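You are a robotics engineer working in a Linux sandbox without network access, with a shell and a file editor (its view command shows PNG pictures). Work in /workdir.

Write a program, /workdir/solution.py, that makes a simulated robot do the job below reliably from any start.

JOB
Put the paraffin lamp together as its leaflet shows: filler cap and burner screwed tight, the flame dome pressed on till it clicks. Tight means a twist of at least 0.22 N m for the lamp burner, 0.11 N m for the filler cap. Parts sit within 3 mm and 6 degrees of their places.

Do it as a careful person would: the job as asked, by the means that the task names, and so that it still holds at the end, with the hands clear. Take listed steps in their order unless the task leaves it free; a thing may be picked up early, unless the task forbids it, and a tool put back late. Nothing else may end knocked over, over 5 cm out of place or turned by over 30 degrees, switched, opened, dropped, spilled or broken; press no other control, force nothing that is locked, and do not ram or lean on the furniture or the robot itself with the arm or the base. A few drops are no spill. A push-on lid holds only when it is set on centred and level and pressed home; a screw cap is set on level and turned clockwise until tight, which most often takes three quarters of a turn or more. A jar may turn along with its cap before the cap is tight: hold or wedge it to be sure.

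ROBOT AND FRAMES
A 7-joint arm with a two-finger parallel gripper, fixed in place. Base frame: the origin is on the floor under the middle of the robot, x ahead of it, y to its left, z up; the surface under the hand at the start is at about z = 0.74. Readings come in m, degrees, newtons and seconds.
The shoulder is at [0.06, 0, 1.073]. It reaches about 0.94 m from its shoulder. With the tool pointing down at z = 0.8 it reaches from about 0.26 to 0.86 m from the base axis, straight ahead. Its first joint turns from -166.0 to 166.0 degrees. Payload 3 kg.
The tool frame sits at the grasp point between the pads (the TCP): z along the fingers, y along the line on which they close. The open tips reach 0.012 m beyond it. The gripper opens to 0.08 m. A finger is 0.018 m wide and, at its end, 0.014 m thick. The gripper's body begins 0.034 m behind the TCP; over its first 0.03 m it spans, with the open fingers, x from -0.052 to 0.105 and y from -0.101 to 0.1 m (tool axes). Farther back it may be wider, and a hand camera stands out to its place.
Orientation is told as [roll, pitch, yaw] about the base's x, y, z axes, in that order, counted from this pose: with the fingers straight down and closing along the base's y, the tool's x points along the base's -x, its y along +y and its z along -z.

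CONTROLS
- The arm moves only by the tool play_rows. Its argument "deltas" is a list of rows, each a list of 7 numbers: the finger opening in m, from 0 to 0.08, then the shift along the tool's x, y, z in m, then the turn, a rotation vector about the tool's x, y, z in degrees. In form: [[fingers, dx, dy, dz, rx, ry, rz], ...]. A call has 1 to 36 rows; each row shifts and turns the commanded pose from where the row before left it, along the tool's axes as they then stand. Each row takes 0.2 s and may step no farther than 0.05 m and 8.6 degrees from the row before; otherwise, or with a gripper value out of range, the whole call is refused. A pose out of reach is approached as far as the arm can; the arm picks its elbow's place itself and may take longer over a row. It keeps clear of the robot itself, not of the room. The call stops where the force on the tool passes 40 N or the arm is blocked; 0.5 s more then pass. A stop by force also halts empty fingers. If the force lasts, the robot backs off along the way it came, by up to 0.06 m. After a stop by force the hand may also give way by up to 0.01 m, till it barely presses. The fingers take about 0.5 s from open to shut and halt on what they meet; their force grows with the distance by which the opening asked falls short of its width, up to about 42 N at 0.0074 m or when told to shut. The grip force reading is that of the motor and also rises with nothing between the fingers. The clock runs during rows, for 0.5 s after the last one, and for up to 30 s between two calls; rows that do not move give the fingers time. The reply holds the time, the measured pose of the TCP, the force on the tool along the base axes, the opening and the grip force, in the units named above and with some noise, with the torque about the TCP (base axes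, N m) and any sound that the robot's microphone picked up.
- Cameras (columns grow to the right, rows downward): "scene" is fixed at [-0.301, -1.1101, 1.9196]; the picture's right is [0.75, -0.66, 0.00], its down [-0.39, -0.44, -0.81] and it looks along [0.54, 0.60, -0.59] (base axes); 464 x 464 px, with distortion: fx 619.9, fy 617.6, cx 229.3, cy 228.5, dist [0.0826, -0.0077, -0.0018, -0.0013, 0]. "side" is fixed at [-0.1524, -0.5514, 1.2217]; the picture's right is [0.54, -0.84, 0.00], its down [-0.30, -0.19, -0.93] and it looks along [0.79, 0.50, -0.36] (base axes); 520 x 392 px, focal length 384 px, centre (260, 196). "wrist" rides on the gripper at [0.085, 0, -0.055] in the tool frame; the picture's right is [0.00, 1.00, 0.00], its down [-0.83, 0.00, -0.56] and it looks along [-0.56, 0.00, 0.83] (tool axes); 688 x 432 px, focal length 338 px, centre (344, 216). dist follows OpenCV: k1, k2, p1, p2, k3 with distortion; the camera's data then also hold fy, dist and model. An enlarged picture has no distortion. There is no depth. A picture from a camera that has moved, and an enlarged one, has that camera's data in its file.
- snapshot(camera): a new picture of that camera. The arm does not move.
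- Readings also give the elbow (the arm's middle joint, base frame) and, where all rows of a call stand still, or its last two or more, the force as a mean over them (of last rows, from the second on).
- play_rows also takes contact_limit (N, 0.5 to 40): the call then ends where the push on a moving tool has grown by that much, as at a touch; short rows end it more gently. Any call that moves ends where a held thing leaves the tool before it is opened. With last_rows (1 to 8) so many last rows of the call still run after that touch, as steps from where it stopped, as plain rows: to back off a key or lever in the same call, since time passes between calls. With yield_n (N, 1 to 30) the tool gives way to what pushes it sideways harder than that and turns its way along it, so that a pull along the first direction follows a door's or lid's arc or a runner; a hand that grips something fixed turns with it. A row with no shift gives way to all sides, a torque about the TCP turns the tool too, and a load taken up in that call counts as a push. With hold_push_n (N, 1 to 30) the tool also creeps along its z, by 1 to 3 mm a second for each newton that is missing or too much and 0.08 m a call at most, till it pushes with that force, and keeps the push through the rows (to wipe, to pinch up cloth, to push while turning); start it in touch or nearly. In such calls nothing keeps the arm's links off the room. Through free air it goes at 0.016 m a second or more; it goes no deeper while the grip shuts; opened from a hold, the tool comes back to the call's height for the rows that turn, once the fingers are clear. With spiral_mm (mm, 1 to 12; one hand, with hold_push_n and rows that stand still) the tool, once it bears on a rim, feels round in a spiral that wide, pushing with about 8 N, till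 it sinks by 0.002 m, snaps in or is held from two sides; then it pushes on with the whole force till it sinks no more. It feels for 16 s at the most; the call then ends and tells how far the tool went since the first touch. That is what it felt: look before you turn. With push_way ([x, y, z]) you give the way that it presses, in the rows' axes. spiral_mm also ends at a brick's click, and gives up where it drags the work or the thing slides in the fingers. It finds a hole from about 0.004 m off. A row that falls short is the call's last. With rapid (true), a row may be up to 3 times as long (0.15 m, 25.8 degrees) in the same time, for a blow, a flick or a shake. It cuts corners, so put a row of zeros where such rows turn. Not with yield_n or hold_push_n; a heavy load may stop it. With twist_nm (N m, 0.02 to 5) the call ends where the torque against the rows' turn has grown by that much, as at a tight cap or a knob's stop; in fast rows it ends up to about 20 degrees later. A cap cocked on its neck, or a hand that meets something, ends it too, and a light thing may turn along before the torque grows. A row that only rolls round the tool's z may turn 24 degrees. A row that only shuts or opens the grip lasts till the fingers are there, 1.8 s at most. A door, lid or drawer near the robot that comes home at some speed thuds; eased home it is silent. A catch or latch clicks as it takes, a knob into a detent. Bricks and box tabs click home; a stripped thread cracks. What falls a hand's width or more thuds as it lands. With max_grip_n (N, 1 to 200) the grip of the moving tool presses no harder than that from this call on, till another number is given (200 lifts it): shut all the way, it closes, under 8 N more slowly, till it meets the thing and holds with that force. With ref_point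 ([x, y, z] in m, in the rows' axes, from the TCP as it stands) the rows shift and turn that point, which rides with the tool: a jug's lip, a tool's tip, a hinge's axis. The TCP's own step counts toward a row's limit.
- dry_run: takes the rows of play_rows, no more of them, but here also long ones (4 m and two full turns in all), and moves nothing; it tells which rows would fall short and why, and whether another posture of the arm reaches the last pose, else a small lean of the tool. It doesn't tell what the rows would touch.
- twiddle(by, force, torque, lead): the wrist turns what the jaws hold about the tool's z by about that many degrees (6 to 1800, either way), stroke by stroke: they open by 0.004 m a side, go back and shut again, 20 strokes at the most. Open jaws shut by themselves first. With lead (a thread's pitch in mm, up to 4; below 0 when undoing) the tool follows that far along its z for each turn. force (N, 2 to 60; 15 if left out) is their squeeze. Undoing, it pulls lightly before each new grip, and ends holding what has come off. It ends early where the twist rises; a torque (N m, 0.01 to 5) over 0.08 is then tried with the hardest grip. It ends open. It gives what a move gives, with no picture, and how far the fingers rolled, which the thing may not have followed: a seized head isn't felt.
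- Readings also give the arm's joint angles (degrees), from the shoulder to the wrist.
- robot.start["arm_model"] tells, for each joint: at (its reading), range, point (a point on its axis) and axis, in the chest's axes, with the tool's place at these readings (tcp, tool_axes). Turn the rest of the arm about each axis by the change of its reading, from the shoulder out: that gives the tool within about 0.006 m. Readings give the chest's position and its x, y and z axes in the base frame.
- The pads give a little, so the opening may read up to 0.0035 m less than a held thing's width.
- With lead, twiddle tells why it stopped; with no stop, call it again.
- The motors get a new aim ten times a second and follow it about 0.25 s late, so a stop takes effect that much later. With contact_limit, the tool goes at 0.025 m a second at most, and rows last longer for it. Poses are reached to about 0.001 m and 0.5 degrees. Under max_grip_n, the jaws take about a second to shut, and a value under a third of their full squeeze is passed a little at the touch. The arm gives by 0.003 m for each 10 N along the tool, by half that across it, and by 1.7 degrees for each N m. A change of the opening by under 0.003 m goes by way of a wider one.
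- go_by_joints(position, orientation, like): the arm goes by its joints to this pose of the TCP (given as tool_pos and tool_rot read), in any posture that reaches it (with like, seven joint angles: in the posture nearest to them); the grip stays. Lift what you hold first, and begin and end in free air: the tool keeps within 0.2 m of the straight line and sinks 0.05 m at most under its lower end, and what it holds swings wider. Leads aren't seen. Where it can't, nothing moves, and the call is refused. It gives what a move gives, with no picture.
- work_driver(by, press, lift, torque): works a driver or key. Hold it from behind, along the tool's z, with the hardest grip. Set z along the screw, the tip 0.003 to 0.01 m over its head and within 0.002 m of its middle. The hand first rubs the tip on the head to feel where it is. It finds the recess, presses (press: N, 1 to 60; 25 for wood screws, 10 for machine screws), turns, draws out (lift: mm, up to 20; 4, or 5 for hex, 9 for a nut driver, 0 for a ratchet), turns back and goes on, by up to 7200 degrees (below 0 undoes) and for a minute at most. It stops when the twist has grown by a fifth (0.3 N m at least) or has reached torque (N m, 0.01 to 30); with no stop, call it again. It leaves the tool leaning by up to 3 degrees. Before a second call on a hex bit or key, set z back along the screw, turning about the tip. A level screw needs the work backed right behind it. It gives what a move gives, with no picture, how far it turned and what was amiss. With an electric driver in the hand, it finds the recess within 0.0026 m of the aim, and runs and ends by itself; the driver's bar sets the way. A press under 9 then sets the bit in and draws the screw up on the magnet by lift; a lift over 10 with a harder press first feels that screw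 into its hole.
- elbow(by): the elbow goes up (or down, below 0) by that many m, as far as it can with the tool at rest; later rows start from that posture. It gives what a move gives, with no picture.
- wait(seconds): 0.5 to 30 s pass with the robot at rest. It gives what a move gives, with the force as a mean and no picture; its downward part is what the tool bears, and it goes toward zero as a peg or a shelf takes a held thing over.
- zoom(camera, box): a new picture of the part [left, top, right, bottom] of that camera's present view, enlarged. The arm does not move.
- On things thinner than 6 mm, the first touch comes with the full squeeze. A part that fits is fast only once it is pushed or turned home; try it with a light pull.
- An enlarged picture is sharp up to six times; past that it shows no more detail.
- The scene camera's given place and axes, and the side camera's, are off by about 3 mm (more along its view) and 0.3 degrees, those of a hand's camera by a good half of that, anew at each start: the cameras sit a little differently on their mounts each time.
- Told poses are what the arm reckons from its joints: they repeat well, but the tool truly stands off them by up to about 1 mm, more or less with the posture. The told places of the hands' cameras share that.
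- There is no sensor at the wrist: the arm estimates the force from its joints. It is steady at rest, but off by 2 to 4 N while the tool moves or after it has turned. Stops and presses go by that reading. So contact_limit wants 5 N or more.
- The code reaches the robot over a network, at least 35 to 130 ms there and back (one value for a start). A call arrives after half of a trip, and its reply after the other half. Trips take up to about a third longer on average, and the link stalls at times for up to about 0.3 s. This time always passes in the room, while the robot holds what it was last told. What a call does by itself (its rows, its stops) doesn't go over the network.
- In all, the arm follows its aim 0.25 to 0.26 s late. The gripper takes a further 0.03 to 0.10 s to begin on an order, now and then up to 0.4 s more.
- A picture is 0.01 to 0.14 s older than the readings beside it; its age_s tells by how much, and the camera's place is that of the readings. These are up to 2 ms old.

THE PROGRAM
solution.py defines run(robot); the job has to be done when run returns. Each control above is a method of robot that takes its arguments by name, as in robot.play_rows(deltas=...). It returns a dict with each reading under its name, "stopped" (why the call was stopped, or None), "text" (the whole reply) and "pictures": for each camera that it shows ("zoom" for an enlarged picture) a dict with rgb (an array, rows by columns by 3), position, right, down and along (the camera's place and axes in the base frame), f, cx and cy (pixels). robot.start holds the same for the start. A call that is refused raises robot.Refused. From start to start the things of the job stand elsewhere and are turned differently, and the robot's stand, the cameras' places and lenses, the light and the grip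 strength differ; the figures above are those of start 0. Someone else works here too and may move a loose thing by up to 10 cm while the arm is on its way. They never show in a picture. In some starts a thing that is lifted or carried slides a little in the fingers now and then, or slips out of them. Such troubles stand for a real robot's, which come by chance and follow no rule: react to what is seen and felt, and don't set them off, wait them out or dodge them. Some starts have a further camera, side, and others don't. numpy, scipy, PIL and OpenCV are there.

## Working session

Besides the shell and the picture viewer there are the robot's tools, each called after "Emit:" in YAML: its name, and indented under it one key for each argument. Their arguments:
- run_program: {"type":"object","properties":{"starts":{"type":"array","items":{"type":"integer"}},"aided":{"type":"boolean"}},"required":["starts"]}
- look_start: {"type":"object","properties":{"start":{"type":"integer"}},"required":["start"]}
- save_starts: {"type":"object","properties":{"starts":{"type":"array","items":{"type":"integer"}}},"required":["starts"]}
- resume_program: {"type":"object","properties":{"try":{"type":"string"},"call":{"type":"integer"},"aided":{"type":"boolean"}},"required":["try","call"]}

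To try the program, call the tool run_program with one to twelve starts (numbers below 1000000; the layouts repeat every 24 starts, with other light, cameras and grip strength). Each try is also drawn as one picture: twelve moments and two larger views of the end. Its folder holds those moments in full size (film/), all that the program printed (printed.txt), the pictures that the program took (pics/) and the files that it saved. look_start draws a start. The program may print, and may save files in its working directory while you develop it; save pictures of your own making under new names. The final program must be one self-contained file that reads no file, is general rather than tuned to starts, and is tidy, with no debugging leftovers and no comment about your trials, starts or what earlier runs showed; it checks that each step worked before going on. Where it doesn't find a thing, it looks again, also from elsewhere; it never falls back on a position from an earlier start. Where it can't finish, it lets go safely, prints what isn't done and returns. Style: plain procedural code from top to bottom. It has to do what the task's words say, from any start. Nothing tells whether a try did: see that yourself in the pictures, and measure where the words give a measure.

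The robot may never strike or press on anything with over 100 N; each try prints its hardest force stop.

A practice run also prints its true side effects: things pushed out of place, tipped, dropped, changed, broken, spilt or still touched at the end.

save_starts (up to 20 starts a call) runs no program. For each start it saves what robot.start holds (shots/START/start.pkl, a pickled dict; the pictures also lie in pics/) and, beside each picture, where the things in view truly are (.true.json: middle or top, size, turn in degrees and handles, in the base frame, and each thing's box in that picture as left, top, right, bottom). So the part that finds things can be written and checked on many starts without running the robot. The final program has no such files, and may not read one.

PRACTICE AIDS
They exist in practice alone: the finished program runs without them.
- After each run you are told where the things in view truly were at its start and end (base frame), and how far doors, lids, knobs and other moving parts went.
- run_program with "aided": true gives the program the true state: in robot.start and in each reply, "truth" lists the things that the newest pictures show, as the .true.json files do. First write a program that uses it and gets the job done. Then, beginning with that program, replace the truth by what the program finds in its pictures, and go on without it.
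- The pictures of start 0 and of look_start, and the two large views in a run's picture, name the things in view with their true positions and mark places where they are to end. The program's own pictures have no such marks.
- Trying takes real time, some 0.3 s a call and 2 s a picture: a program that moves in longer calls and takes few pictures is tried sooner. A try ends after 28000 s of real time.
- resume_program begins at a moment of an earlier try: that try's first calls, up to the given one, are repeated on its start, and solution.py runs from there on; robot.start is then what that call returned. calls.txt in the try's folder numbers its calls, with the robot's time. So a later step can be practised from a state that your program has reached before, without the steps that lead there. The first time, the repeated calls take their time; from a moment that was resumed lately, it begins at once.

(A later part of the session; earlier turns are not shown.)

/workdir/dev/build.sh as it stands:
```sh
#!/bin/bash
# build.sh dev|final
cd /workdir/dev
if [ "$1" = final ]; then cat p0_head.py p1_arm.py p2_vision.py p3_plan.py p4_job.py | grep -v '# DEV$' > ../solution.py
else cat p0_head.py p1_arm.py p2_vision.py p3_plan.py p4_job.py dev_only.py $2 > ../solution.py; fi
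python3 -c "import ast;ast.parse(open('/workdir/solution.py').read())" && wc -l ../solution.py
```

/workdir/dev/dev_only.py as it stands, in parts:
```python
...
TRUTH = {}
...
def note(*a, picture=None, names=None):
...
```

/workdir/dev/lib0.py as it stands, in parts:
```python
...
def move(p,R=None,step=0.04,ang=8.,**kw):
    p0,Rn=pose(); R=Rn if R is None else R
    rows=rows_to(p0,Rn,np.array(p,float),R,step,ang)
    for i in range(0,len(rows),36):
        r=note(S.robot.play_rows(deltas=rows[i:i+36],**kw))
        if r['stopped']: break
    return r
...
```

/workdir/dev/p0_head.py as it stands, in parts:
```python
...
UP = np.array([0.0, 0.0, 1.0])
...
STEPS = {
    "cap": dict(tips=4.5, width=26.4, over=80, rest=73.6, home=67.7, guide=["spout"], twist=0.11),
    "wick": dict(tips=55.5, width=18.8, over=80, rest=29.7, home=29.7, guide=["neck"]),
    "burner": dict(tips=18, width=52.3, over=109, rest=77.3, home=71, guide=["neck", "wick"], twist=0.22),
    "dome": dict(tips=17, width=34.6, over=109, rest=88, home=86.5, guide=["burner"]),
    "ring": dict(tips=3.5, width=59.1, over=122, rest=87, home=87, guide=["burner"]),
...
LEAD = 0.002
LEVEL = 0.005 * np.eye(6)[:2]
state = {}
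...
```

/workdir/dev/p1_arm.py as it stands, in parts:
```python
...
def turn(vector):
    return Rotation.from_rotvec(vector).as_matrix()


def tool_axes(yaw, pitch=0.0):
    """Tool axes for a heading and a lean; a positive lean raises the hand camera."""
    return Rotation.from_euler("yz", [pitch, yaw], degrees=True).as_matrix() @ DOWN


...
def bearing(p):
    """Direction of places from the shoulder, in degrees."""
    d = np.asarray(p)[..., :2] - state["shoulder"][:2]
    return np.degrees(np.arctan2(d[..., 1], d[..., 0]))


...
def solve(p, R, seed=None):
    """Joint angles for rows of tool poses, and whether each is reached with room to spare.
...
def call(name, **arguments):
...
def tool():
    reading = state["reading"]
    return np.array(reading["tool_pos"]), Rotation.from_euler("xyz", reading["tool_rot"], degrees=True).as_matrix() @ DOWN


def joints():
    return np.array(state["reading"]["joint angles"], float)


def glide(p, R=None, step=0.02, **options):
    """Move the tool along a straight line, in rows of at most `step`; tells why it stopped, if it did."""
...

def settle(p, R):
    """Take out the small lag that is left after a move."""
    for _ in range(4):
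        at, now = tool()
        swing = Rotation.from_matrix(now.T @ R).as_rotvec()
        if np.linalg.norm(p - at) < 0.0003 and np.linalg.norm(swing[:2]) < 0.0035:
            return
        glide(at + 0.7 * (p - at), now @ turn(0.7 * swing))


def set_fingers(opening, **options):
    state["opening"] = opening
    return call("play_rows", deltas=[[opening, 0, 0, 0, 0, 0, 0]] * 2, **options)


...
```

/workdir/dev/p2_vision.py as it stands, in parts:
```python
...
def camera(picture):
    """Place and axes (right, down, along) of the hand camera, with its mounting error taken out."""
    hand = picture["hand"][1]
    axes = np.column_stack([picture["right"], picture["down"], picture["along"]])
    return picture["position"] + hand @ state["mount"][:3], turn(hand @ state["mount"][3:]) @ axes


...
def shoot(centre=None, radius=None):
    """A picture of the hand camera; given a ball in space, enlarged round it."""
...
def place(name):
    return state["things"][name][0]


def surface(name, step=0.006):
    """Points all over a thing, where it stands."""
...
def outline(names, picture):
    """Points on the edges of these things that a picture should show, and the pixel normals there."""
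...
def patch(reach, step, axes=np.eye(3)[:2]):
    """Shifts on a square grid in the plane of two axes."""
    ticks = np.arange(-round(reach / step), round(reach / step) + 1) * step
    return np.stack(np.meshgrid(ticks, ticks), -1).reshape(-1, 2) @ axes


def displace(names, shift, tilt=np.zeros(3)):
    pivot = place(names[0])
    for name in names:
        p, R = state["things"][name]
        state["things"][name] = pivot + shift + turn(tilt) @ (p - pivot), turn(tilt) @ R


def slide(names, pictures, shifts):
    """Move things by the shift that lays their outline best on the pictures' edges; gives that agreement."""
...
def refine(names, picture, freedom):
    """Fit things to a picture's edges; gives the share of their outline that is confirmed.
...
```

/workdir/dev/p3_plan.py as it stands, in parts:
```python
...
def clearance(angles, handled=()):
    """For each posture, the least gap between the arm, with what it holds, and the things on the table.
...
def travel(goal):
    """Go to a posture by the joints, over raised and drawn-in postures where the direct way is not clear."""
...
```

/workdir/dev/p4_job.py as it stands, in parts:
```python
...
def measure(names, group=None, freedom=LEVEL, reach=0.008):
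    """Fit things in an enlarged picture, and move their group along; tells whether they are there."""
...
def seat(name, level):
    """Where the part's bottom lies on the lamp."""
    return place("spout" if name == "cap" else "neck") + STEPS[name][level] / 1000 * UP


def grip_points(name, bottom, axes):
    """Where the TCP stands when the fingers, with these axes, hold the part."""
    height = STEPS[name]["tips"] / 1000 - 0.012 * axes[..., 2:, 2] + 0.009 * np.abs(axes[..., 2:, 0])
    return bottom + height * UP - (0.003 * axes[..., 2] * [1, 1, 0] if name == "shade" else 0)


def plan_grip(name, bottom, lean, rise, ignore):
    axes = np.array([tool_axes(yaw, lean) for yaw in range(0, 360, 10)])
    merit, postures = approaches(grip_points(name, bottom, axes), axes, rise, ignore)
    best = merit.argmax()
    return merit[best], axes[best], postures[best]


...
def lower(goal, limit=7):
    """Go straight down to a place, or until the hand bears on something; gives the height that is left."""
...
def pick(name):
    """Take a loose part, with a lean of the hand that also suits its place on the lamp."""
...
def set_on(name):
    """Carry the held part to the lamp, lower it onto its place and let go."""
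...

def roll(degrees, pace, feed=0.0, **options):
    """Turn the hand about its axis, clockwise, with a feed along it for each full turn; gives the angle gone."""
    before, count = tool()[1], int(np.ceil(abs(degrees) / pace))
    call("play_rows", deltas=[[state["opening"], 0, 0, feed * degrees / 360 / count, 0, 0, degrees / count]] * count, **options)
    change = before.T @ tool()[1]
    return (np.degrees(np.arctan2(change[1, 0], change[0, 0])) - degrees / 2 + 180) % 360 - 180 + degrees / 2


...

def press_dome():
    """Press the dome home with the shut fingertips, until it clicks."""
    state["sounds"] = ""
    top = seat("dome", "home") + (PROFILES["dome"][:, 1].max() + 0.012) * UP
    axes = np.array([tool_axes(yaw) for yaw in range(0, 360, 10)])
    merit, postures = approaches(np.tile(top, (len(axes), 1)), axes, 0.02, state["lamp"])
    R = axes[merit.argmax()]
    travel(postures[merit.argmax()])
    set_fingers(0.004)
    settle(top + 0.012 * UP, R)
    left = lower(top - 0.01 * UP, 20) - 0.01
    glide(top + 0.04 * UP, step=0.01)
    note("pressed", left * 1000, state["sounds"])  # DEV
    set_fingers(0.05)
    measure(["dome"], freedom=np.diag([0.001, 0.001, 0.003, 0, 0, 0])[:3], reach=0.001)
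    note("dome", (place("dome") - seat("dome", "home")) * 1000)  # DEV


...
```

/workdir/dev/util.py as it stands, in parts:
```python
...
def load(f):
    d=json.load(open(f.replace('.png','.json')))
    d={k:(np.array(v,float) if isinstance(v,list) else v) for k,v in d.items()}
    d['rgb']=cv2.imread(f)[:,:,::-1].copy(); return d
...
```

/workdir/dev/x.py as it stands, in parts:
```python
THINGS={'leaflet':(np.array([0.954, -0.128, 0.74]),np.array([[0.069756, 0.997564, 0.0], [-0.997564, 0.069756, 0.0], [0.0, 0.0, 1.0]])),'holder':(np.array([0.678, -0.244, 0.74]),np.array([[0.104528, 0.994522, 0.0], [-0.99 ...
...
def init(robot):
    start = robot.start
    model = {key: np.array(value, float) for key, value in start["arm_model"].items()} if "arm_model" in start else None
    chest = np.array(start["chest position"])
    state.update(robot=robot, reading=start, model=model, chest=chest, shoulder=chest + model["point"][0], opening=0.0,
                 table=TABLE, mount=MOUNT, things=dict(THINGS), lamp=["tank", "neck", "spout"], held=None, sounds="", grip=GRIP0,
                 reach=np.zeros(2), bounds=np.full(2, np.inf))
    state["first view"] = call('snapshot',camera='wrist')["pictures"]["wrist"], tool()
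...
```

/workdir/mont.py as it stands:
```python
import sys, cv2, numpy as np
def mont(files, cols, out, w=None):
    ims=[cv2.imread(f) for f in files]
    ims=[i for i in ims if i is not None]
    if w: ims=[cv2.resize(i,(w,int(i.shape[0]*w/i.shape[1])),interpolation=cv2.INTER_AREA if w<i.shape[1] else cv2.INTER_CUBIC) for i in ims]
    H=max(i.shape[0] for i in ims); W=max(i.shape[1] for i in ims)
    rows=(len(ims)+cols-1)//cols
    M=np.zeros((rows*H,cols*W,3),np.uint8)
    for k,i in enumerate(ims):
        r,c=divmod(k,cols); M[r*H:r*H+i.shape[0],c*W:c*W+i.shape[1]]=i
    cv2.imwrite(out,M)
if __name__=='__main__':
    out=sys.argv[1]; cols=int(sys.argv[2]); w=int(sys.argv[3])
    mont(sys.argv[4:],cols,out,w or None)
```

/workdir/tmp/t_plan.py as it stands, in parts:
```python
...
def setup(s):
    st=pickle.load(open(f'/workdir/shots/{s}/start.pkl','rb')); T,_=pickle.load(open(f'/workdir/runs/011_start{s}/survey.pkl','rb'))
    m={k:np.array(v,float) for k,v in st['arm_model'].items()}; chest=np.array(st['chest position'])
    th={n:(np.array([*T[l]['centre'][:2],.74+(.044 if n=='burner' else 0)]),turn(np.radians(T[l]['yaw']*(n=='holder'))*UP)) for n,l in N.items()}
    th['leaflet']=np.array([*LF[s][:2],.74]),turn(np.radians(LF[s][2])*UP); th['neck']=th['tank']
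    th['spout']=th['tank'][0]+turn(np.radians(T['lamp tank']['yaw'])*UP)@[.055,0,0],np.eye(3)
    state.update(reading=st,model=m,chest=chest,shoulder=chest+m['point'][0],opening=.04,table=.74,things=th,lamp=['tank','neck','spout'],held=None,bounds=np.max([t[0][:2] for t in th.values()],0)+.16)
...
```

```bash
cd /workdir && dev/build.sh dev >/dev/null; cat tmp/t_plan.py
```

```text
import pickle,sys,time
def note(*a,**k): pass
src=''.join(open(f'/workdir/dev/{f}.py').read() for f in('p0_head','p1_arm','p2_vision','p3_plan','p4_job')); exec(src)
N={'tank':'lamp tank','shade':'lamp shade','ring':'shade ring','burner':'lamp burner','dome':'flame dome','wick':'wick tube','cap':'filler cap','chimney':'lamp chimney','holder':'wooden wick holder'}
LF={0:(.934,-.388,-104),1:(.994,-.352,-88),2:(.9,-.337,-91),3:(.902,-.456,-80),4:(.934,-.504,-90),5:(.953,-.129,-87),6:(1.062,-.18,-92),7:(.994,-.36,-88),8:(.764,-.346,-71),9:(1.038,-.364,-82),10:(.946,-.368,-90),11:(1.046,-.388,-94)}
def setup(s):
    st=pickle.load(open(f'/workdir/shots/{s}/start.pkl','rb')); T,_=pickle.load(open(f'/workdir/runs/011_start{s}/survey.pkl','rb'))
    m={k:np.array(v,float) for k,v in st['arm_model'].items()}; chest=np.array(st['chest position'])
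    th={n:(np.array([*T[l]['centre'][:2],.74+(.044 if n=='burner' else 0)]),turn(np.radians(T[l]['yaw']*(n=='holder'))*UP)) for n,l in N.items()}
    th['leaflet']=np.array([*LF[s][:2],.74]),turn(np.radians(LF[s][2])*UP); th['neck']=th['tank']
    th['spout']=th['tank'][0]+turn(np.radians(T['lamp tank']['yaw'])*UP)@[.055,0,0],np.eye(3)
    state.update(reading=st,model=m,chest=chest,shoulder=chest+m['point'][0],opening=.04,table=.74,things=th,lamp=['tank','neck','spout'],held=None,bounds=np.max([t[0][:2] for t in th.values()],0)+.16)
if __name__=='__main__':
  for s in map(int,sys.argv[1:]):
    setup(s); t0=time.time(); out=f'{s}: '
    for name,step in STEPS.items():
        state['opening']=step['width']/1000+.018
        ignore = [name, "holder"] if name == "burner" else [name]
        rise = PROFILES[name][:, 1].max() - step["tips"] / 1000 + 0.045
        out+='\n  '+name[:4]
        for lean in (62, 70) if name == "shade" else (0, 15, 25, 35, 45, 55, -15):
            a=plan_grip(name, place(name), lean, rise, ignore)[0]; b=plan_grip(name, seat(name, "rest"), lean, lift_over(name), state["lamp"] + [name])[0]
            out+=f' {lean}:{a:.1f}/{b:.1f}'
            if min(a,b)>1.25: break
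        state['things'][name]=seat(name,'home'),np.eye(3); state['lamp'].append(name)
    print(out.replace('\n  ',' |'),round(time.time()-t0))
```

```bash
cd /workdir && cat > tmp/t_roll.py <<'E'
exec(open('/workdir/tmp/t_plan.py').read().split("if __name__")[0])
for s in range(12):
    setup(s); out=f'{s}: tank {place("tank")[:2]} '
    for name,step in list(STEPS.items())[:3]:
        state['opening']=step['width']/1000+.014
        if name!='wick':
            state['things'][name]=seat(name,'rest'),np.eye(3); state['lamp'].append(name)
            m, R, posture = plan_grip(name, seat(name, "rest"), 0, 0.04, state["lamp"])
            p = grip_points(name, seat(name, "rest"), R)
            rolls = np.arange(-230, 130, 5)
            postures = np.tile(solve(p - 0.006 * UP, R, posture)[0], (len(rolls), 1)); postures[:, 6] = rolls
            c=clearance(postures, state["lamp"])
            near=min((np.linalg.norm(surface(n)[surface(n)[:,2]>.85][:,:2]-p[:2],axis=1).min(),n) for n in ('leaflet','chimney'))
            out+=f'| {name} merit {m:.2f} min clr {c.min()*1000:.0f} r={np.linalg.norm(p[:2]):.3f} near {near[1]} {near[0]:.3f} '
        state['things'][name]=seat(name,'home'),np.eye(3); state['lamp'].append(name)
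    print(out)
print(state['model']['range'])
E
python3 tmp/t_roll.py
```

```text
0: tank [0.835 0.095] | cap merit 1.45 min clr 32 r=0.831 near chimney 0.145 | burner merit 1.44 min clr 50 r=0.840 near chimney 0.192 
1: tank [ 0.662 -0.142] | cap merit 1.47 min clr 50 r=0.623 near chimney 0.259 | burner merit 1.47 min clr 50 r=0.677 near chimney 0.232 
2: tank [ 0.665 -0.044] | cap merit 1.48 min clr 22 r=0.612 near chimney 0.135 | burner merit 1.48 min clr 50 r=0.666 near chimney 0.188 
3: tank [ 0.617 -0.135] | cap merit 1.47 min clr 47 r=0.621 near chimney 0.237 | burner merit 1.47 min clr 50 r=0.632 near chimney 0.183 
4: tank [ 0.718 -0.301] | cap merit 1.34 min clr 1 r=0.763 near chimney 0.074 | burner merit 1.46 min clr 14 r=0.779 near chimney 0.123 
5: tank [0.673 0.029] | cap merit 1.46 min clr 27 r=0.729 near chimney 0.140 | burner merit 1.46 min clr 25 r=0.674 near chimney 0.136 
6: tank [ 0.622 -0.017] | cap merit 1.47 min clr 50 r=0.582 near chimney 0.297 | burner merit 1.47 min clr 50 r=0.622 near chimney 0.248 
7: tank [ 0.531 -0.101] | cap merit 1.47 min clr 50 r=0.564 near chimney 0.299 | burner merit 1.47 min clr 50 r=0.541 near chimney 0.276 
8: tank [ 0.572 -0.002] | cap merit 1.47 min clr 39 r=0.626 near leaflet 0.152 | burner merit 1.48 min clr 49 r=0.572 near chimney 0.161 
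9: tank [ 0.756 -0.202] | cap merit 1.47 min clr 50 r=0.730 near chimney 0.208 | burner merit 1.46 min clr 50 r=0.783 near chimney 0.193 
10: tank [ 0.677 -0.148] | cap merit 1.47 min clr 50 r=0.676 near leaflet 0.263 | burner merit 1.47 min clr 50 r=0.693 near leaflet 0.233 
11: tank [ 0.778 -0.009] | cap merit 1.44 min clr 50 r=0.832 near chimney 0.196 | burner merit 1.45 min clr 50 r=0.778 near chimney 0.185 
[[-164.  164.]
 [ -99.   99.]
 [-164.  164.]
 [   6.  174.]
 [-164.  164.]
 [ -33.  179.]
 [-209.  119.]]
```

```bash
cd /workdir && cat > dev/x1.py <<'E'
def show(r,tag):
    call('snapshot',camera='wrist')
    print(tag,r['clock'],r['tool_pos'],r['tool_rot'],r['joint angles'],r.get('fingers rolled'),r.get('strokes'),r['width'],r['stopped'],[(TRUTH[k]['centre'][2],TRUTH[k]['yaw']) for k in ('filler cap','lamp tank')])
def run(robot):
    init(robot); show(robot.start,''); state['opening']=.04
    p,R=tool(); R=R@turn(np.radians(60)*UP); glide(p,R); show(state['reading'],'start')
    for by in (60,120,150,180,200,100,100,100,100,100,100,100):
        show(call('twiddle',by=by,force=15,torque=.15,lead=2),by)
        a=joints()[6]
        roll(-108-a,24); settle(tool()[0]*UP+p*[1,1,0],R)
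E
cat dev/x_state.py dev/x_lib.py dev/x1.py > dev/x.py; dev/build.sh dev x.py
```

```text
1046 ../solution.py
```

Emit:
resume_program:
  try: "016_start0"
  call: 90
  aided: true

```text
start 0: the program ran to its end; ended at 321 s after 87 calls; force stops 0; side effects: none; picture: runs/021_start0/film.png
truly, at the start (base frame, m): lamp tank middle [0.835, 0.095, 0.78], turned -95.0 degrees; wick tube middle [0.695, -0.204, 0.78], turned 178.0 degrees; shade ring middle [0.558, -0.034, 0.746], turned -96.0 degrees; lamp chimney middle [0.911, -0.101, 0.807], turned 113.0 degrees; lamp shade middle [0.598, 0.313, 0.782], turned -147.0 degrees; filler cap middle [0.67, -0.47, 0.749], turned 44.0 degrees; lamp burner middle [0.534, -0.3, 0.799], turned -62.0 degrees; flame dome middle [0.67, -0.13, 0.757], turned -54.0 degrees; wooden wick holder middle [0.515, -0.265, 0.768], turned -62.0 degrees
truly, at the end (base frame, m): lamp tank middle [0.836, 0.095, 0.78], turned -95.0 degrees; wick tube middle [0.695, -0.204, 0.78], turned 178.0 degrees; shade ring middle [0.558, -0.034, 0.746], turned -96.0 degrees; lamp chimney middle [0.911, -0.101, 0.807], turned 113.0 degrees; lamp shade middle [0.598, 0.313, 0.782], turned -147.0 degrees; filler cap middle [0.831, 0.04, 0.816], turned 83.0 degrees; lamp burner middle [0.534, -0.3, 0.799], turned -62.0 degrees; flame dome middle [0.67, -0.13, 0.757], turned -54.0 degrees; lamp leaflet middle [0.932, -0.383, 0.873], turned -103.0 degrees; wooden wick holder middle [0.515, -0.265, 0.768], turned -62.0 degrees
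 135.9 [0.8318, 0.0381, 0.8279] [0.1, 0.1, 172.8] [1.1, 59.2, 2.8, 62.1, -3.0, 58.7, -168.7] None None 0.0353 None [(0.822, 83.0), (0.78, -95.0)]
start 138.9 [0.8318, 0.0387, 0.8276] [-0.1, -0.1, 112.8] [7.5, 59.5, -7.6, 62.1, 7.7, 58.8, -113.2] None None 0.0403 None [(0.822, 83.0), (0.78, -95.0)]
60 145.7 [0.8316, 0.0384, 0.8274] [-0.2, -0.1, 52.7] [8.3, 59.4, -8.8, 62.5, 8.8, 58.5, -53.5] 60.0 1 0.0412 None [(0.822, 22.0), (0.78, -95.0)]
120 158.6 [0.8314, 0.0388, 0.8263] [-0.2, -0.1, -7.4] [9.2, 59.7, -10.3, 62.3, 10.1, 58.7, 6.1] 120.0 2 0.0412 None [(0.821, -98.0), (0.78, -94.0)]
150 172.3 [0.8306, 0.0395, 0.8253] [-0.1, -0.2, -37.4] [9.6, 59.7, -10.7, 62.6, 10.6, 58.6, 36.0] 150.0 2 0.0412 None [(0.821, 112.0), (0.78, -95.0)]
180 186.5 [0.8312, 0.0392, 0.8244] [0.0, -0.2, -67.4] [11.8, 60.4, -14.5, 62.1, 14.4, 59.1, 64.4] 180.0 2 0.0412 None [(0.82, -68.0), (0.78, -94.0)]
200 200.5 [0.8314, 0.0397, 0.8238] [0.0, -0.2, -87.5] [13.1, 60.9, -16.8, 61.8, 16.8, 59.4, 83.5] 200.0 2 0.0412 None [(0.819, 92.0), (0.78, -94.0)]
100 214.2 [0.831, 0.0387, 0.823] [-0.2, -0.4, 12.9] [2.9, 59.2, -0.1, 63.0, -0.2, 57.4, -9.9] 100.0 2 0.0414 None [(0.818, -9.0), (0.78, -94.0)]
100 227.1 [0.8306, 0.0385, 0.8229] [0.0, 0.1, 12.9] [2.7, 59.5, 0.2, 62.3, -0.2, 58.4, -9.9] 100.0 2 0.0412 None [(0.817, -109.0), (0.78, -94.0)]
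100 240.1 [0.8313, 0.0385, 0.8219] [-0.1, 0.0, 12.9] [2.7, 59.7, 0.2, 62.1, -0.3, 58.2, -9.9] 100.0 2 0.0417 None [(0.817, 152.0), (0.78, -94.0)]
100 260.1 [0.831, 0.0382, 0.8209] [-0.1, 0.0, 29.8] [1.0, 59.8, 3.1, 62.2, -3.2, 58.1, -25.6] 64.0 3 0.0412 the twist at the wrist rose to the torque asked for [(0.817, 87.0), (0.78, -94.0)]
100 274.6 [0.8289, 0.0374, 0.8209] [-0.1, -0.4, 12.9] [2.6, 58.8, 0.3, 64.1, -0.3, 56.8, -10.0] 100.0 2 0.0414 None [(0.816, 83.0), (0.78, -94.0)]
100 295.9 [0.8325, 0.0389, 0.8219] [-0.1, -0.2, 23.6] [1.4, 59.8, 2.3, 62.0, -2.3, 58.0, -19.7] 64.0 3 0.0412 the twist at the wrist rose to the torque asked for [(0.816, 83.0), (0.78, -94.0)]
100 316.4 [0.8307, 0.0378, 0.821] [0.1, 0.0, 48.1] [-1.1, 59.9, 6.3, 62.2, -6.3, 58.4, -42.7] 64.0 3 0.0403 the twist at the wrist rose to the torque asked for [(0.816, 83.0), (0.78, -95.0)]
```

```bash
cd /workdir && cat runs/021_start0/printed.txt | head -3
```

```text
 135.9 [0.8318, 0.0381, 0.8279] [0.1, 0.1, 172.8] [1.1, 59.2, 2.8, 62.1, -3.0, 58.7, -168.7] None None 0.0353 None [(0.822, 83.0), (0.78, -95.0)]
start 138.9 [0.8318, 0.0387, 0.8276] [-0.1, -0.1, 112.8] [7.5, 59.5, -7.6, 62.1, 7.7, 58.8, -113.2] None None 0.0403 None [(0.822, 83.0), (0.78, -95.0)]
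60 145.7 [0.8316, 0.0384, 0.8274] [-0.2, -0.1, 52.7] [8.3, 59.4, -8.8, 62.5, 8.8, 58.5, -53.5] 60.0 1 0.0412 None [(0.822, 22.0), (0.78, -95.0)]
```

```bash
cd /workdir
python3 - <<'E'
import re
s=open('dev/p4_job.py').read()
a=s.index('def roll(degrees'); b=s.index('def press_dome')
new='''def roll(degrees, pace):
    """Turn the hand about its axis, clockwise."""
    count = int(max(1, np.ceil(abs(degrees) / pace)))
    call("play_rows", deltas=[[state["opening"], 0, 0, 0, 0, 0, degrees / count]] * count)


def lean_of(name, reference):
    """How far a part on the lamp stands off the axis of another, from one picture of both."""
    picture = shoot(place("neck") + 0.09 * UP, 0.036)
    slide([reference, name], [picture], patch(0.003, 0.0005))
    slide([name], [picture], patch(0.002, 0.00025))
    shares = [refine([each], picture, LEVEL) for each in (reference, name, reference, name)]
    offset = place(name) - place(reference)
    note("offset", name, reference, offset * 1000, np.array(shares), picture=picture, names=[reference, name])  # DEV
    return offset * [1, 1, 0]


def centre_wick():
    """Shift the wick tube onto the neck's axis, where the dome needs it to be."""
    high, R = tool()
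    for _ in range(4):
        offset = lean_of("wick", "neck")
        if np.linalg.norm(offset) < 0.0003:
            return
        p = grip_points("wick", place("wick"), R)
        glide(p + 0.01 * UP, R)
        lower(p)
        settle(p, R)
        set_fingers(0.0)
        across = R[:, 1] * ((p - tool()[0]) @ R[:, 1])
        settle(tool()[0] + across - offset + 0.0003 * UP, R, 0.00015)
        note("shifted", (tool()[0] - p + offset) * 1000, state["reading"]["force"])  # DEV
        set_fingers(0.03)
        glide(high, R, step=0.01)
        displace(["wick"], -offset)


def screw(name):
    """Turn the cap or the burner down, stroke by stroke, until the twist has risen past what is asked."""
    need = STEPS[name]["twist"]
    _, R, posture = plan_grip(name, seat(name, "rest"), 0, 0.04, state["lamp"])
    p = grip_points(name, seat(name, "rest"), R)
    rolls = np.arange(-195, 66, 5)
    postures = np.tile(solve(p - 0.006 * UP, R, posture)[0], (len(rolls), 1))
    postures[:, 6] = rolls
    free = clearance(postures, state["lamp"]) > 0.012
    runs = [run for run in np.split(rolls, np.flatnonzero(np.diff(free)) + 1) if free[rolls == run[0]]]
    first, last = max(runs, key=len)[[0, -1]]
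    span = min(last - first, 240)
    R = R @ turn(np.radians((first + last - span) / 2 - posture[6]) * UP)
    posture[6] = (first + last - span) / 2
    note("screw", name, first, last)  # DEV
    travel(posture)
    settle(p + 0.04 * UP, R)
    glide(p + 0.015 * UP, R)
    settle(p + 0.015 * UP, R)
    lower(p)
    depth = seat(name, "rest")[2] - seat(name, "home")[2]
    turned, risen = 0, False
    while not risen and turned < 1800:
        settle(p - min(depth, LEAD * turned / 360) * UP, R)
        reply = call("twiddle", by=float(span), force=15, torque=1.4 * need, lead=1000 * LEAD)
        turned += reply["fingers rolled"]
        risen = "rose" in str(reply["stopped"])
        note("stroke", turned, (tool()[0] - p) * 1000, reply["force"], reply["strokes"], reply["stopped"])  # DEV
        roll(posture[6] - joints()[6], 24)
    settle(p - depth * UP, R)
    opening = state["opening"]
    set_fingers(0.0)
    for _ in range(6):  # DEV
        roll(8, 4)  # DEV
        note("firm", state["reading"]["wrist_torque"], state["reading"]["force"], state["reading"]["finger_force"])  # DEV
    set_fingers(opening)
    glide(p + 0.05 * UP, step=0.01)
    state["things"][name] = seat(name, "home"), np.eye(3)
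    measure([name], freedom=np.diag([0.001, 0.001, 0.003, 0, 0, 0])[:3], reach=0.001)
    note("screwed", name, (place(name) - seat(name, "home")) * 1000)  # DEV


'''
s=s[:a]+new+s[b:]
open('dev/p4_job.py','w').write(s)
s=open('dev/p1_arm.py').read()
s=s.replace('''def settle(p, R):
    """Take out the small lag that is left after a move."""
    for _ in range(4):''','''def settle(p, R, within=0.0003):
    """Take out the small lag that is left after a move."""
    for _ in range(round(0.0012 / within)):''').replace("np.linalg.norm(p - at) < 0.0003 and","np.linalg.norm(p - at) < within and")
open('dev/p1_arm.py','w').write(s)
E
cat > dev/mkstate.py <<'E'
import pickle,numpy as np,sys
p,w,things,mount,tag,names,grip,T=pickle.load(open(f'/workdir/runs/{sys.argv[1]}.pkl','rb'))
s='THINGS={'+','.join('%r:(np.array(%r),np.array(%r))'%(k,v[0].round(6).tolist(),v[1].round(6).tolist()) for k,v in things.items())+'}\n'
s+='MOUNT=np.array(%r)\nGRIP0=(np.array(%r),np.array(%r))\n'%(mount.tolist(),grip[0].tolist(),grip[1].tolist())
open('/workdir/dev/x_state.py','w').write(s)
E
python3 dev/mkstate.py 016_start5/fit11
cat >> dev/dev_only.py <<'E'
def tri(names, h=0.15):
    "triangulate z of pieces on the lamp from four sides"
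    q0 = joints(); rows = {n: [] for n in names}; keep = dict(state['things'])
    for yaw in (0, 90, 180, 270):
        R = tool_axes(bearing(place('neck')) + yaw - 20)
        (q,), (ok,) = solve(place('neck') + h * UP, R)
        if not ok or clearance(q, state['lamp'])[0] < .01: continue
        travel(q); pic = shoot(place('neck') + .09 * UP, .036 if 'spout' not in names and 'cap' not in names else .07); out = []
        for n in names:
            slide([n], [pic], patch(.002, .00025)); s = refine([n], pic, LEVEL); pts = outline([n], pic)[0]
            if s < .4: continue
            c = place(n) * [1, 1, 0] + pts[:, 2].mean() * UP; ray = c - camera(pic)[0]
            rows[n].append((place(n)[:2], ray[:2] / ray[2])); out.append((n, (place(n) - keep[n][0])[:2] * 1000, s))
        note('view', yaw, out, picture=pic, names=names); state['things'] = dict(keep)
    for n, r in rows.items():
        if len(r) < 2: continue
        A = np.vstack([np.c_[np.eye(2), -t] for _, t in r]); b = np.concatenate([p for p, _ in r]); x = np.linalg.lstsq(A, b)[0]
        note('TRI', n, (x[:2] - keep['neck'][0][:2]) * 1000, 'dz', (x[2] + keep[n][0][2] - keep['neck'][0][2]) * 1000, (b - A @ x) * 1000)
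    travel(q0)
E
cat > dev/x1.py <<'E'
def run(robot):
    init(robot); state.update(table=THINGS['tank'][0][2],lamp=['tank','neck','spout','cap','wick'],opening=.033)
    state['things']['wick']=seat('wick','rest'),np.eye(3)
    tri(['neck','wick'])
    centre_wick()
    tri(['neck','wick'])
    pick('burner'); set_on('burner'); state['things']['burner']=seat('burner','rest'),np.eye(3)
    lean_of('wick','burner')
    screw('burner');state['things']['burner']=seat('burner','home'),np.eye(3)
    lean_of('wick','burner')
    tri(['burner','wick'],.17)
    pick('dome'); set_on('dome'); press_dome()
E
cat dev/x_state.py dev/x_lib.py dev/x1.py > dev/x.py; dev/build.sh dev x.py
```

```text
1094 ../solution.py
```

Emit:
resume_program:
  try: "016_start5"
  call: 351
  aided: true

```text
start 5: the program ran to its end; ended at 724 s after 199 calls; force stops 0; side effects: none; picture: runs/022_start5/film.png
truly, at the start (base frame, m): lamp tank middle [0.673, 0.029, 0.78], turned 1.0 degrees; wick tube middle [0.57, -0.257, 0.78], turned 51.0 degrees; shade ring middle [0.472, 0.142, 0.746], turned 143.0 degrees; lamp chimney middle [0.686, 0.182, 0.807], turned 99.0 degrees; lamp shade middle [0.739, 0.387, 0.782], turned -171.0 degrees; filler cap middle [0.6, -0.091, 0.749], turned -82.0 degrees; lamp burner middle [0.687, -0.285, 0.799], turned -84.0 degrees; flame dome middle [0.53, -0.1, 0.757], turned 71.0 degrees
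truly, at the end (base frame, m): lamp tank middle [0.675, 0.029, 0.78], turned -1.0 degrees; wick tube middle [0.676, 0.03, 0.809], turned 80.0 degrees; shade ring middle [0.472, 0.142, 0.746], turned 143.0 degrees; lamp chimney middle [0.686, 0.182, 0.807], turned 99.0 degrees; lamp shade middle [0.739, 0.387, 0.782], turned -171.0 degrees; filler cap middle [0.73, 0.028, 0.816], turned -73.0 degrees; lamp burner middle [0.675, 0.029, 0.826], turned -72.0 degrees; flame dome middle [0.675, 0.029, 0.844], turned 81.0 degrees; wooden wick holder middle [0.683, -0.245, 0.768], turned -84.0 degrees; lamp leaflet middle [0.953, -0.129, 0.873], turned -87.0 degrees
```

```bash
cd /workdir && grep -v travel runs/022_start5/log.txt | cut -c1-170
```

```text
4 t419 view 0 ((neck [0.079 0.415] 0.797) (wick [2.3 0] 0.711)) fit01
6 t422 view 90 ((neck [-0.331 0.11] 0.872) (wick [1.6 0.4] 0.727)) fit02
8 t426 view 180 ((neck [-0.218 0.369] 0.741) (wick [0.977 0.004] 0.743)) fit03
12 t435 view 270 ((neck [-0.032 0.439] 0.815) (wick [1.6 -0.3] 0.745)) fit04
12 t435 TRI neck [-0.126 0.333] dz -0.0502 [0.236 0.072 -0.196 -0.191 -0.124 0.045 0.084 0.074]
12 t435 TRI wick [1.6 0] dz 30.3 [0.198 0.111 -0.117 -0.1 -0.211 -0.159 0.13 0.147]
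16 t445 offset wick neck [1.1 -0.2 29.7] [0.809 0.737 0.844 0.739] fit05
18 t448 lower [0.377 0.929 -0.059] (0.6 0.3 0.4) None
31 t459 shifted [0.021 -0.161 -0.559] (0.2 -0.4 -0.5)
34 t462 offset wick neck [0.2 0.1 29.7] [0.848 0.74 0.851 0.738] fit06
37 t469 view 0 ((neck [-0.437 0.14] 0.823) (wick [0.688 0.023] 0.692)) fit07
39 t472 view 90 ((neck [-0.396 0.116] 0.869) (wick [0.425 0.59] 0.716)) fit08
41 t476 view 180 ((neck [0.107 0.23] 0.867) (wick [0.128 0.249] 0.751)) fit09
45 t485 view 270 ((neck [-0.321 0.3] 0.873) (wick [0.232 -0.137] 0.717)) fit10
45 t485 TRI neck [-0.264 0.197] dz -0.259 [-0.011 -0.109 -0.083 0.085 0.204 0.086 -0.11 -0.061]
45 t485 TRI wick [0.539 0.291] dz 30.1 [-0.004 -0.056 -0.043 0.086 0.083 -0.034 -0.036 0.004]
49 t495 pick burner ((1.48 0)) [-24.4 38 -0 93.7 -0 48.4 -164]
56 t502 measure (burner) 0.586 0.684 [-0.169 -0.519 0] err[ 0.3 -0. ] fit11
62 t510 lower [0.169 0.019 0.357] (1.4 0.2 1) None
67 t515 grip burner 0.0524 26.9 [0.269 0.319 -0.243]
68 t515 inhand burner 0.523 0.839 [0.556 -0.565 -0.526] [0.289 0.042 -0] fit12
75 t523 inhand burner 0.532 0.847 [0.928 -0.574 -0.412] [0.219 -0.002 -0] fit13
76 t523 measure (neck wick) 0.674 0.792 [0.118 0.223 0] err[1.3 0.1] fit14
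78 t527 lower [-0.025 0.202 0.1] (0.3 1 0.2) None
79 t530 lower [-0.3 -0.4 4.8] (-0.8 -1.4 1.8) None
79 t530 set burner -0.2 err[ 1.  -0.3]
82 t533 measure (burner) 0.594 0.817 [0.725 0.151 0.736] err[2.  0.3] fit15
82 t533 placed burner [0.725 0.151 0.736] [-0.09 -0.276]
83 t533 offset wick burner [-0 0.4 -47.6] [0.758 0.843 0.759 0.843] fit16
83 t533 screw burner -195 65
86 t539 lower [-0.072 -0.107 0.357] (-0.7 -0.2 0.2) None
88 t548 stroke 240 [-1.6 0.3 -1.2] (-1.8 3.8 -0.4) 2 None
94 t564 stroke 480 [-1.9 0.6 -3.1] (-3 3.1 -0.3) 2 None
100 t578 stroke 720 [-1.3 0.5 -3.9] (-2.9 3.4 -0.7) 2 None
106 t593 stroke 960 [-1.5 -0 -4.7] (-2.5 3.1 -1.4) 2 None
112 t615 stroke 1.11e+03 [-1.3 -0.8 -5.3] (-0.7 1.1 -2.1) 3 the twist at the wrist rose to the torque asked for
119 t623 firm (0.25 -0.2 0.09) (-1.1 -1.9 -0.3) 25.8
120 t624 firm (-0.06 -0.07 0.32) (-0.8 -1.4 -0.9) 26.1
121 t625 firm (0.08 -0.17 0.22) (-0.9 0.1 -0.6) 27.1
122 t626 firm (-0.11 -0.03 0.01) (-0.7 0.3 -1.9) 25.2
123 t627 firm (-0.01 -0.08 0.51) (0.2 -3 -1.9) 26.3
124 t628 firm (0.05 -0.23 0.19) (-4.4 -2.6 0.3) 26.6
127 t630 measure (burner) 0.517 0.806 [0.243 -0.05 0.888] err[1.5 0.1] fit17
127 t630 screwed burner [0.243 -0.05 0.888]
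128 t630 offset wick burner [0.6 0.5 -41.3] [0.662 0.802 0.658 0.791] fit18
131 t637 view 0 ((burner [-0.448 -0.008] 0.716) (wick [0.355 -0.202] 0.821)) fit19
133 t640 view 90 ((burner [-0.11 0.104] 0.638) (wick [0.288 0.178] 0.817)) fit20
135 t644 view 180 ((burner [0.228 -0.172] 0.676) (wick [0.044 -0.304] 0.823)) fit21
139 t654 view 270 ((burner [0.002 0.176] 0.695) (wick [0.132 -0.468] 0.793)) fit22
139 t654 TRI burner [-0.345 0.395] dz 70.7 [-0.176 -0.092 0.03 0.269 0.121 -0.139 0.024 -0.038]
139 t654 TRI wick [0.5 0.644] dz 30 [-0.073 0.066 0.014 0.154 0.061 -0.173 -0.002 -0.047]
144 t665 pick dome ((1.46 0)) [-11.9 15.3 -0 141 -0 23.8 -102]
151 t673 measure (dome) 0.686 0.871 [-0.646 -0.907 0] err[0.4 0.1] fit23
157 t680 lower [-0.254 0.407 0.157] (-0.6 2.4 1.9) None
162 t685 grip dome 0.0342 27 [0.046 -0.593 -0.043]
163 t685 inhand dome 0.325 0.94 [0.939 -0.924 -0.822] [0.123 -0.097 -0.001] fit24
171 t693 inhand dome 0.46 0.927 [1.6 -0.6 -0.6] [0.098 -0.089 0] fit25
172 t693 measure (burner) 0.609 0.569 [-0.031 -0.277 0] err[1.  0.2] fit26
178 t699 lower [0.257 -0.446 0] (-0.9 -0.8 0.8) None
183 t705 HEARD snap play_rows
183 t705 lower [-0.9 1.4 3.9] (-1.3 2.1 0.3) snap
183 t705 set dome -1.1 err[0.2 1.1]
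184 t706 HEARD pop play_rows
186 t708 measure (dome) 0.78 0.881 [0.012 -0.379 -0.003] err[ 1.3 -0.5] fit27
186 t708 placed dome [0.012 -0.379 -0.003] [-0.032 -0.067]
196 t721 HEARD snap wait
196 t721 lower [0.9 0.6 11.8] (-2.1 0.3 3.1) snap
197 t723 HEARD pop play_rows
197 t723 pressed 1.76 snappop
199 t724 measure (dome) 0.63 0.871 [0.219 0.354 0.047] err[ 1.5 -0.2] fit28
199 t724 dome [0.2 -0 1.5]
```

```bash
cd /workdir && sed -i 's/rest=29.7, home=29.7/rest=30.3, home=30.3/' dev/p0_head.py && cat > dev/x1.py <<'E'
def run(robot):
    init(robot); state.update(table=THINGS['tank'][0][2],lamp=['tank','neck','spout','cap','wick'],opening=.033)
    state['things']['wick']=seat('wick','rest'),np.eye(3)
    centre_wick()
    tri(['neck','wick'])
    pick('burner'); set_on('burner'); state['things']['burner']=seat('burner','rest'),np.eye(3)
    lean_of('wick','burner')
    tri(['burner','wick'],.17)
    screw('burner');state['things']['burner']=seat('burner','home'),np.eye(3)
    lean_of('wick','burner')
    tri(['burner','wick'],.17)
    pick('dome'); set_on('dome'); press_dome()
E
cat dev/x_state.py dev/x_lib.py dev/x1.py > dev/x.py; dev/build.sh dev x.py
```

```text
1094 ../solution.py
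```

Emit:
resume_program:
  try: "016_start5"
  call: 351
  aided: true

```text
start 5: the program ran to its end; ended at 783 s after 261 calls; force stops 0; side effects: none; picture: runs/023_start5/film.png
truly, at the start (base frame, m): lamp tank middle [0.673, 0.029, 0.78], turned 1.0 degrees; wick tube middle [0.57, -0.257, 0.78], turned 51.0 degrees; shade ring middle [0.472, 0.142, 0.746], turned 143.0 degrees; lamp chimney middle [0.686, 0.182, 0.807], turned 99.0 degrees; lamp shade middle [0.739, 0.387, 0.782], turned -171.0 degrees; filler cap middle [0.6, -0.091, 0.749], turned -82.0 degrees; lamp burner middle [0.687, -0.285, 0.799], turned -84.0 degrees; flame dome middle [0.53, -0.1, 0.757], turned 71.0 degrees
truly, at the end (base frame, m): lamp tank middle [0.675, 0.03, 0.78], turned -1.0 degrees; wick tube middle [0.675, 0.029, 0.809], turned 83.0 degrees; shade ring middle [0.472, 0.142, 0.746], turned 143.0 degrees; lamp chimney middle [0.686, 0.182, 0.807], turned 99.0 degrees; lamp shade middle [0.739, 0.387, 0.782], turned -171.0 degrees; filler cap middle [0.729, 0.029, 0.816], turned -73.0 degrees; lamp burner middle [0.675, 0.03, 0.826], turned -72.0 degrees; flame dome middle [0.675, 0.03, 0.844], turned 80.0 degrees; wooden wick holder middle [0.682, -0.245, 0.768], turned -84.0 degrees; lamp leaflet middle [0.953, -0.129, 0.873], turned -87.0 degrees
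```

```bash
cd /workdir && grep -E "TRI|offset|shifted|HEARD|stroke|set |inhand|press|firm" runs/023_start5/log.txt | cut -c1-170
```

```text
2 t412 offset wick neck [1.5 -0.3 30.3] [0.784 0.741 0.788 0.741] fit01
14 t424 shifted [0.272 -0.373 0.126] (0.5 0 -1.3)
17 t426 offset wick neck [0.3 -0 30.3] [0.836 0.73 0.836 0.73] fit02
32 t440 shifted [-0.165 0.302 -0.174] (-0.2 0.4 -2)
35 t443 offset wick neck [0.7 0.2 30.3] [0.672 0.734 0.617 0.734] fit03
50 t457 shifted [-0.613 -0.374 0.326] (-0.5 1.8 -1)
53 t459 offset wick neck [0.2 0 30.3] [0.682 0.725 0.669 0.725] fit04
64 t483 TRI neck [1.08 -0.583] dz 0.416 [-0.062 0.09 0.241 -0.795 -0.919 0.596 0.74 0.109]
64 t483 TRI wick [0.061 0.101] dz 30.2 [0.101 0.125 -0.099 -0.081 -0.14 -0.069 0.139 0.025]
87 t512 inhand burner 0.542 0.835 [0.931 -0.404 -0.343] [0.136 0.045 -0] fit10
94 t521 inhand burner 0.613 0.844 [1.15 -0.288 -0.603] [0.114 -0.001 -0] fit11
113 t543 set burner 0.3 err[-0.4 -0.2]
117 t546 offset wick burner [-0.1 -0.2 -47] [0.744 0.768 0.743 0.762] fit14
128 t570 TRI burner [1.4 -1.1] dz 76.7 [-0.184 0.171 0.04 0.186 0.14 -0.135 0.004 -0.222]
128 t570 TRI wick [1.8 -1.3] dz 30.3 [-0.192 0.362 0.093 0.051 0.01 -0.115 0.09 -0.298]
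147 t603 stroke 240 [0.615 -1.01 -1.14] (-0.6 3.6 -0.9) 2 None
153 t618 stroke 480 [0.6 -1.2 -2.6] (-2 3.2 -0.1) 2 None
159 t633 stroke 720 [0.7 -1.3 -3.8] (-2.1 3.7 -1) 2 None
165 t648 stroke 960 [0.9 -1.5 -4] (-3.2 2.5 -0.9) 2 None
171 t670 stroke 1.11e+03 [0.3 -0.9 -5.8] (-0.8 1.1 -1.4) 3 the twist at the wrist rose to the torque asked for
178 t677 firm (-0.08 0.06 -0.02) (3.4 -2.4 0.1) 25.6
179 t678 firm (0.3 0.06 0.55) (3.6 -4.9 -0.6) 26.2
180 t679 firm (-0.11 -0.08 0.31) (1.8 -3.4 -0.9) 26.8
181 t680 firm (-0.29 0.02 -0.02) (0.3 -2 0.3) 25.9
182 t681 firm (0.02 -0.09 0.47) (-1.8 -2.2 -1.9) 26.1
183 t682 firm (0.07 -0.15 0.15) (-1.8 -3.3 -1.4) 27.1
187 t685 offset wick burner [0.7 -0.6 -40.7] [0.622 0.826 0.622 0.829] fit20
198 t708 TRI burner [0.78 -0.088] dz 70.7 [-0.163 0.014 0.162 0.064 -0.038 -0.04 0.039 -0.039]
198 t708 TRI wick [1.5 -0.7] dz 30 [-0.045 0.144 0.088 -0.009 -0.046 -0.083 0.002 -0.053]
222 t738 inhand dome 0.353 0.923 [0.846 -0.686 -0.766] [-0.038 -0.114 -0] fit26
230 t746 inhand dome 0.429 0.921 [1.04 -0.548 -1.22] [-0.103 -0.112 -0] fit27
241 t758 set dome -0.401 err[-0.5 -0.4]
253 t773 HEARD snap play_rows
257 t779 HEARD pop play_rows
259 t781 pressed 1.86 snappop
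```

```bash
cd /workdir && ls runs | tail -3 && grep -v "travel\|firm\|stroke" runs/023_start5/log.txt | cut -c1-150 | head -50; python3 mont.py tmp/a.png 3 600 runs/023_start5/fit0[2346].jpg runs/023_start5/fit12.jpg runs/023_start5/fit20.jpg
```

```text
021_start0
022_start5
023_start5
2 t412 offset wick neck [1.5 -0.3 30.3] [0.784 0.741 0.788 0.741] fit01
4 t416 lower [-1.3 -0.3 -0.1] (0.2 0.2 0.2) None
14 t424 shifted [0.272 -0.373 0.126] (0.5 0 -1.3)
17 t426 offset wick neck [0.3 -0 30.3] [0.836 0.73 0.836 0.73] fit02
19 t430 lower [0.413 -0.071 -0.874] (0.5 0.9 -0.3) None
32 t440 shifted [-0.165 0.302 -0.174] (-0.2 0.4 -2)
35 t443 offset wick neck [0.7 0.2 30.3] [0.672 0.734 0.617 0.734] fit03
37 t446 lower [-0.597 -0.217 -0.074] (-0.5 0.7 0.8) None
50 t457 shifted [-0.613 -0.374 0.326] (-0.5 1.8 -1)
53 t459 offset wick neck [0.2 0 30.3] [0.682 0.725 0.669 0.725] fit04
56 t466 view 0 ((neck [1.28 -0.578] 0.811) (wick [-0.109 0.249] 0.726)) fit05
58 t470 view 90 ((neck [1.4 -1.1] 0.866) (wick [-0.255 -0.058] 0.74)) fit06
60 t473 view 180 ((neck [-0.11 0.095] 0.698) (wick [-0.196 0.008] 0.727)) fit07
64 t483 view 270 ((neck [1.7 -0.7] 0.814) (wick [0.031 0.203] 0.731)) fit08
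64 t483 TRI neck [1.08 -0.583] dz 0.416 [-0.062 0.09 0.241 -0.795 -0.919 0.596 0.74 0.109]
64 t483 TRI wick [0.061 0.101] dz 30.2 [0.101 0.125 -0.099 -0.081 -0.14 -0.069 0.139 0.025]
68 t493 pick burner ((1.48 0)) [-24.4 38 -0 93.7 -0 48.4 -164]
75 t500 measure (burner) 0.583 0.681 [-0.101 -0.429 0] err[0.4 0.1] fit09
81 t507 lower [-0.199 0.129 0.257] (1 -0.5 2.2) None
86 t512 grip burner 0.0524 26.9 [0.201 0.029 0.357]
87 t512 inhand burner 0.542 0.835 [0.931 -0.404 -0.343] [0.136 0.045 -0] fit10
94 t521 inhand burner 0.613 0.844 [1.15 -0.288 -0.603] [0.114 -0.001 -0] fit11
95 t521 measure (neck wick) 0.687 0.683 [-0.074 0.083 0] err[-0.6  0.9] fit12
101 t529 lower [-0.017 -0.487 -0] (-1.3 0.8 1.3) None
113 t543 lower [0.2 -1.1 5.3] (-0.5 -3.8 1.3) None
113 t543 set burner 0.3 err[-0.4 -0.2]
116 t546 measure (burner) 0.568 0.784 [2.3 -1.2 0.6] err[ 1.7 -0.3] fit13
116 t546 placed burner [2.3 -1.2 0.6] [-0.123 -0.105]
117 t546 offset wick burner [-0.1 -0.2 -47] [0.744 0.768 0.743 0.762] fit14
120 t553 view 0 ((burner [-0.974 0.351] 0.803) (wick [-0.053 0.334] 0.826)) fit15
122 t556 view 90 ((burner [-0.471 -0.169] 0.68) (wick [0.226 0.034] 0.785)) fit16
124 t560 view 180 ((burner [0.16 -0.209] 0.725) (wick [0.132 -0.137] 0.782)) fit17
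128 t570 view 270 ((burner [-0.254 0.236] 0.759) (wick [0.218 -0.332] 0.849)) fit18
128 t570 TRI burner [1.4 -1.1] dz 76.7 [-0.184 0.171 0.04 0.186 0.14 -0.135 0.004 -0.222]
128 t570 TRI wick [1.8 -1.3] dz 30.3 [-0.192 0.362 0.093 0.051 0.01 -0.115 0.09 -0.298]
131 t579 screw burner -195 65
142 t591 lower [-0.385 -0.51 0.357] (0.7 0.5 -0.5) None
186 t685 measure (burner) 0.497 0.808 [1.3 -0.71 1.14] err[ 1.7 -0.8] fit19
186 t685 screwed burner [1.3 -0.71 1.14]
187 t685 offset wick burner [0.7 -0.6 -40.7] [0.622 0.826 0.622 0.829] fit20
190 t691 view 0 ((burner [-0.266 0.165] 0.753) (wick [-0.104 0.206] 0.81)) fit21
192 t695 view 90 ((burner [0.204 -0.066] 0.639) (wick [0.154 -0.189] 0.819)) fit22
194 t698 view 180 ((burner [0.282 -0.023] 0.652) (wick [0.261 -0.136] 0.809)) fit23
198 t708 view 270 ((burner [0.214 0.256] 0.735) (wick [0.182 0.134] 0.795)) fit24
198 t708 TRI burner [0.78 -0.088] dz 70.7 [-0.163 0.014 0.162 0.064 -0.038 -0.04 0.039 -0.039]
198 t708 TRI wick [1.5 -0.7] dz 30 [-0.045 0.144 0.088 -0.009 -0.046 -0.083 0.002 -0.053]
203 t718 pick dome ((1.46 0)) [-11.9 15.3 -0 141 -0 23.8 -102]
210 t726 measure (dome) 0.716 0.866 [-0.555 -0.664 0] err[0.4 0.3] fit25
216 t733 lower [-0.445 1.06 -0.743] (-1.8 1.4 2.6) None
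221 t738 grip dome 0.0342 27.1 [0.355 -0.036 -0.743]
```

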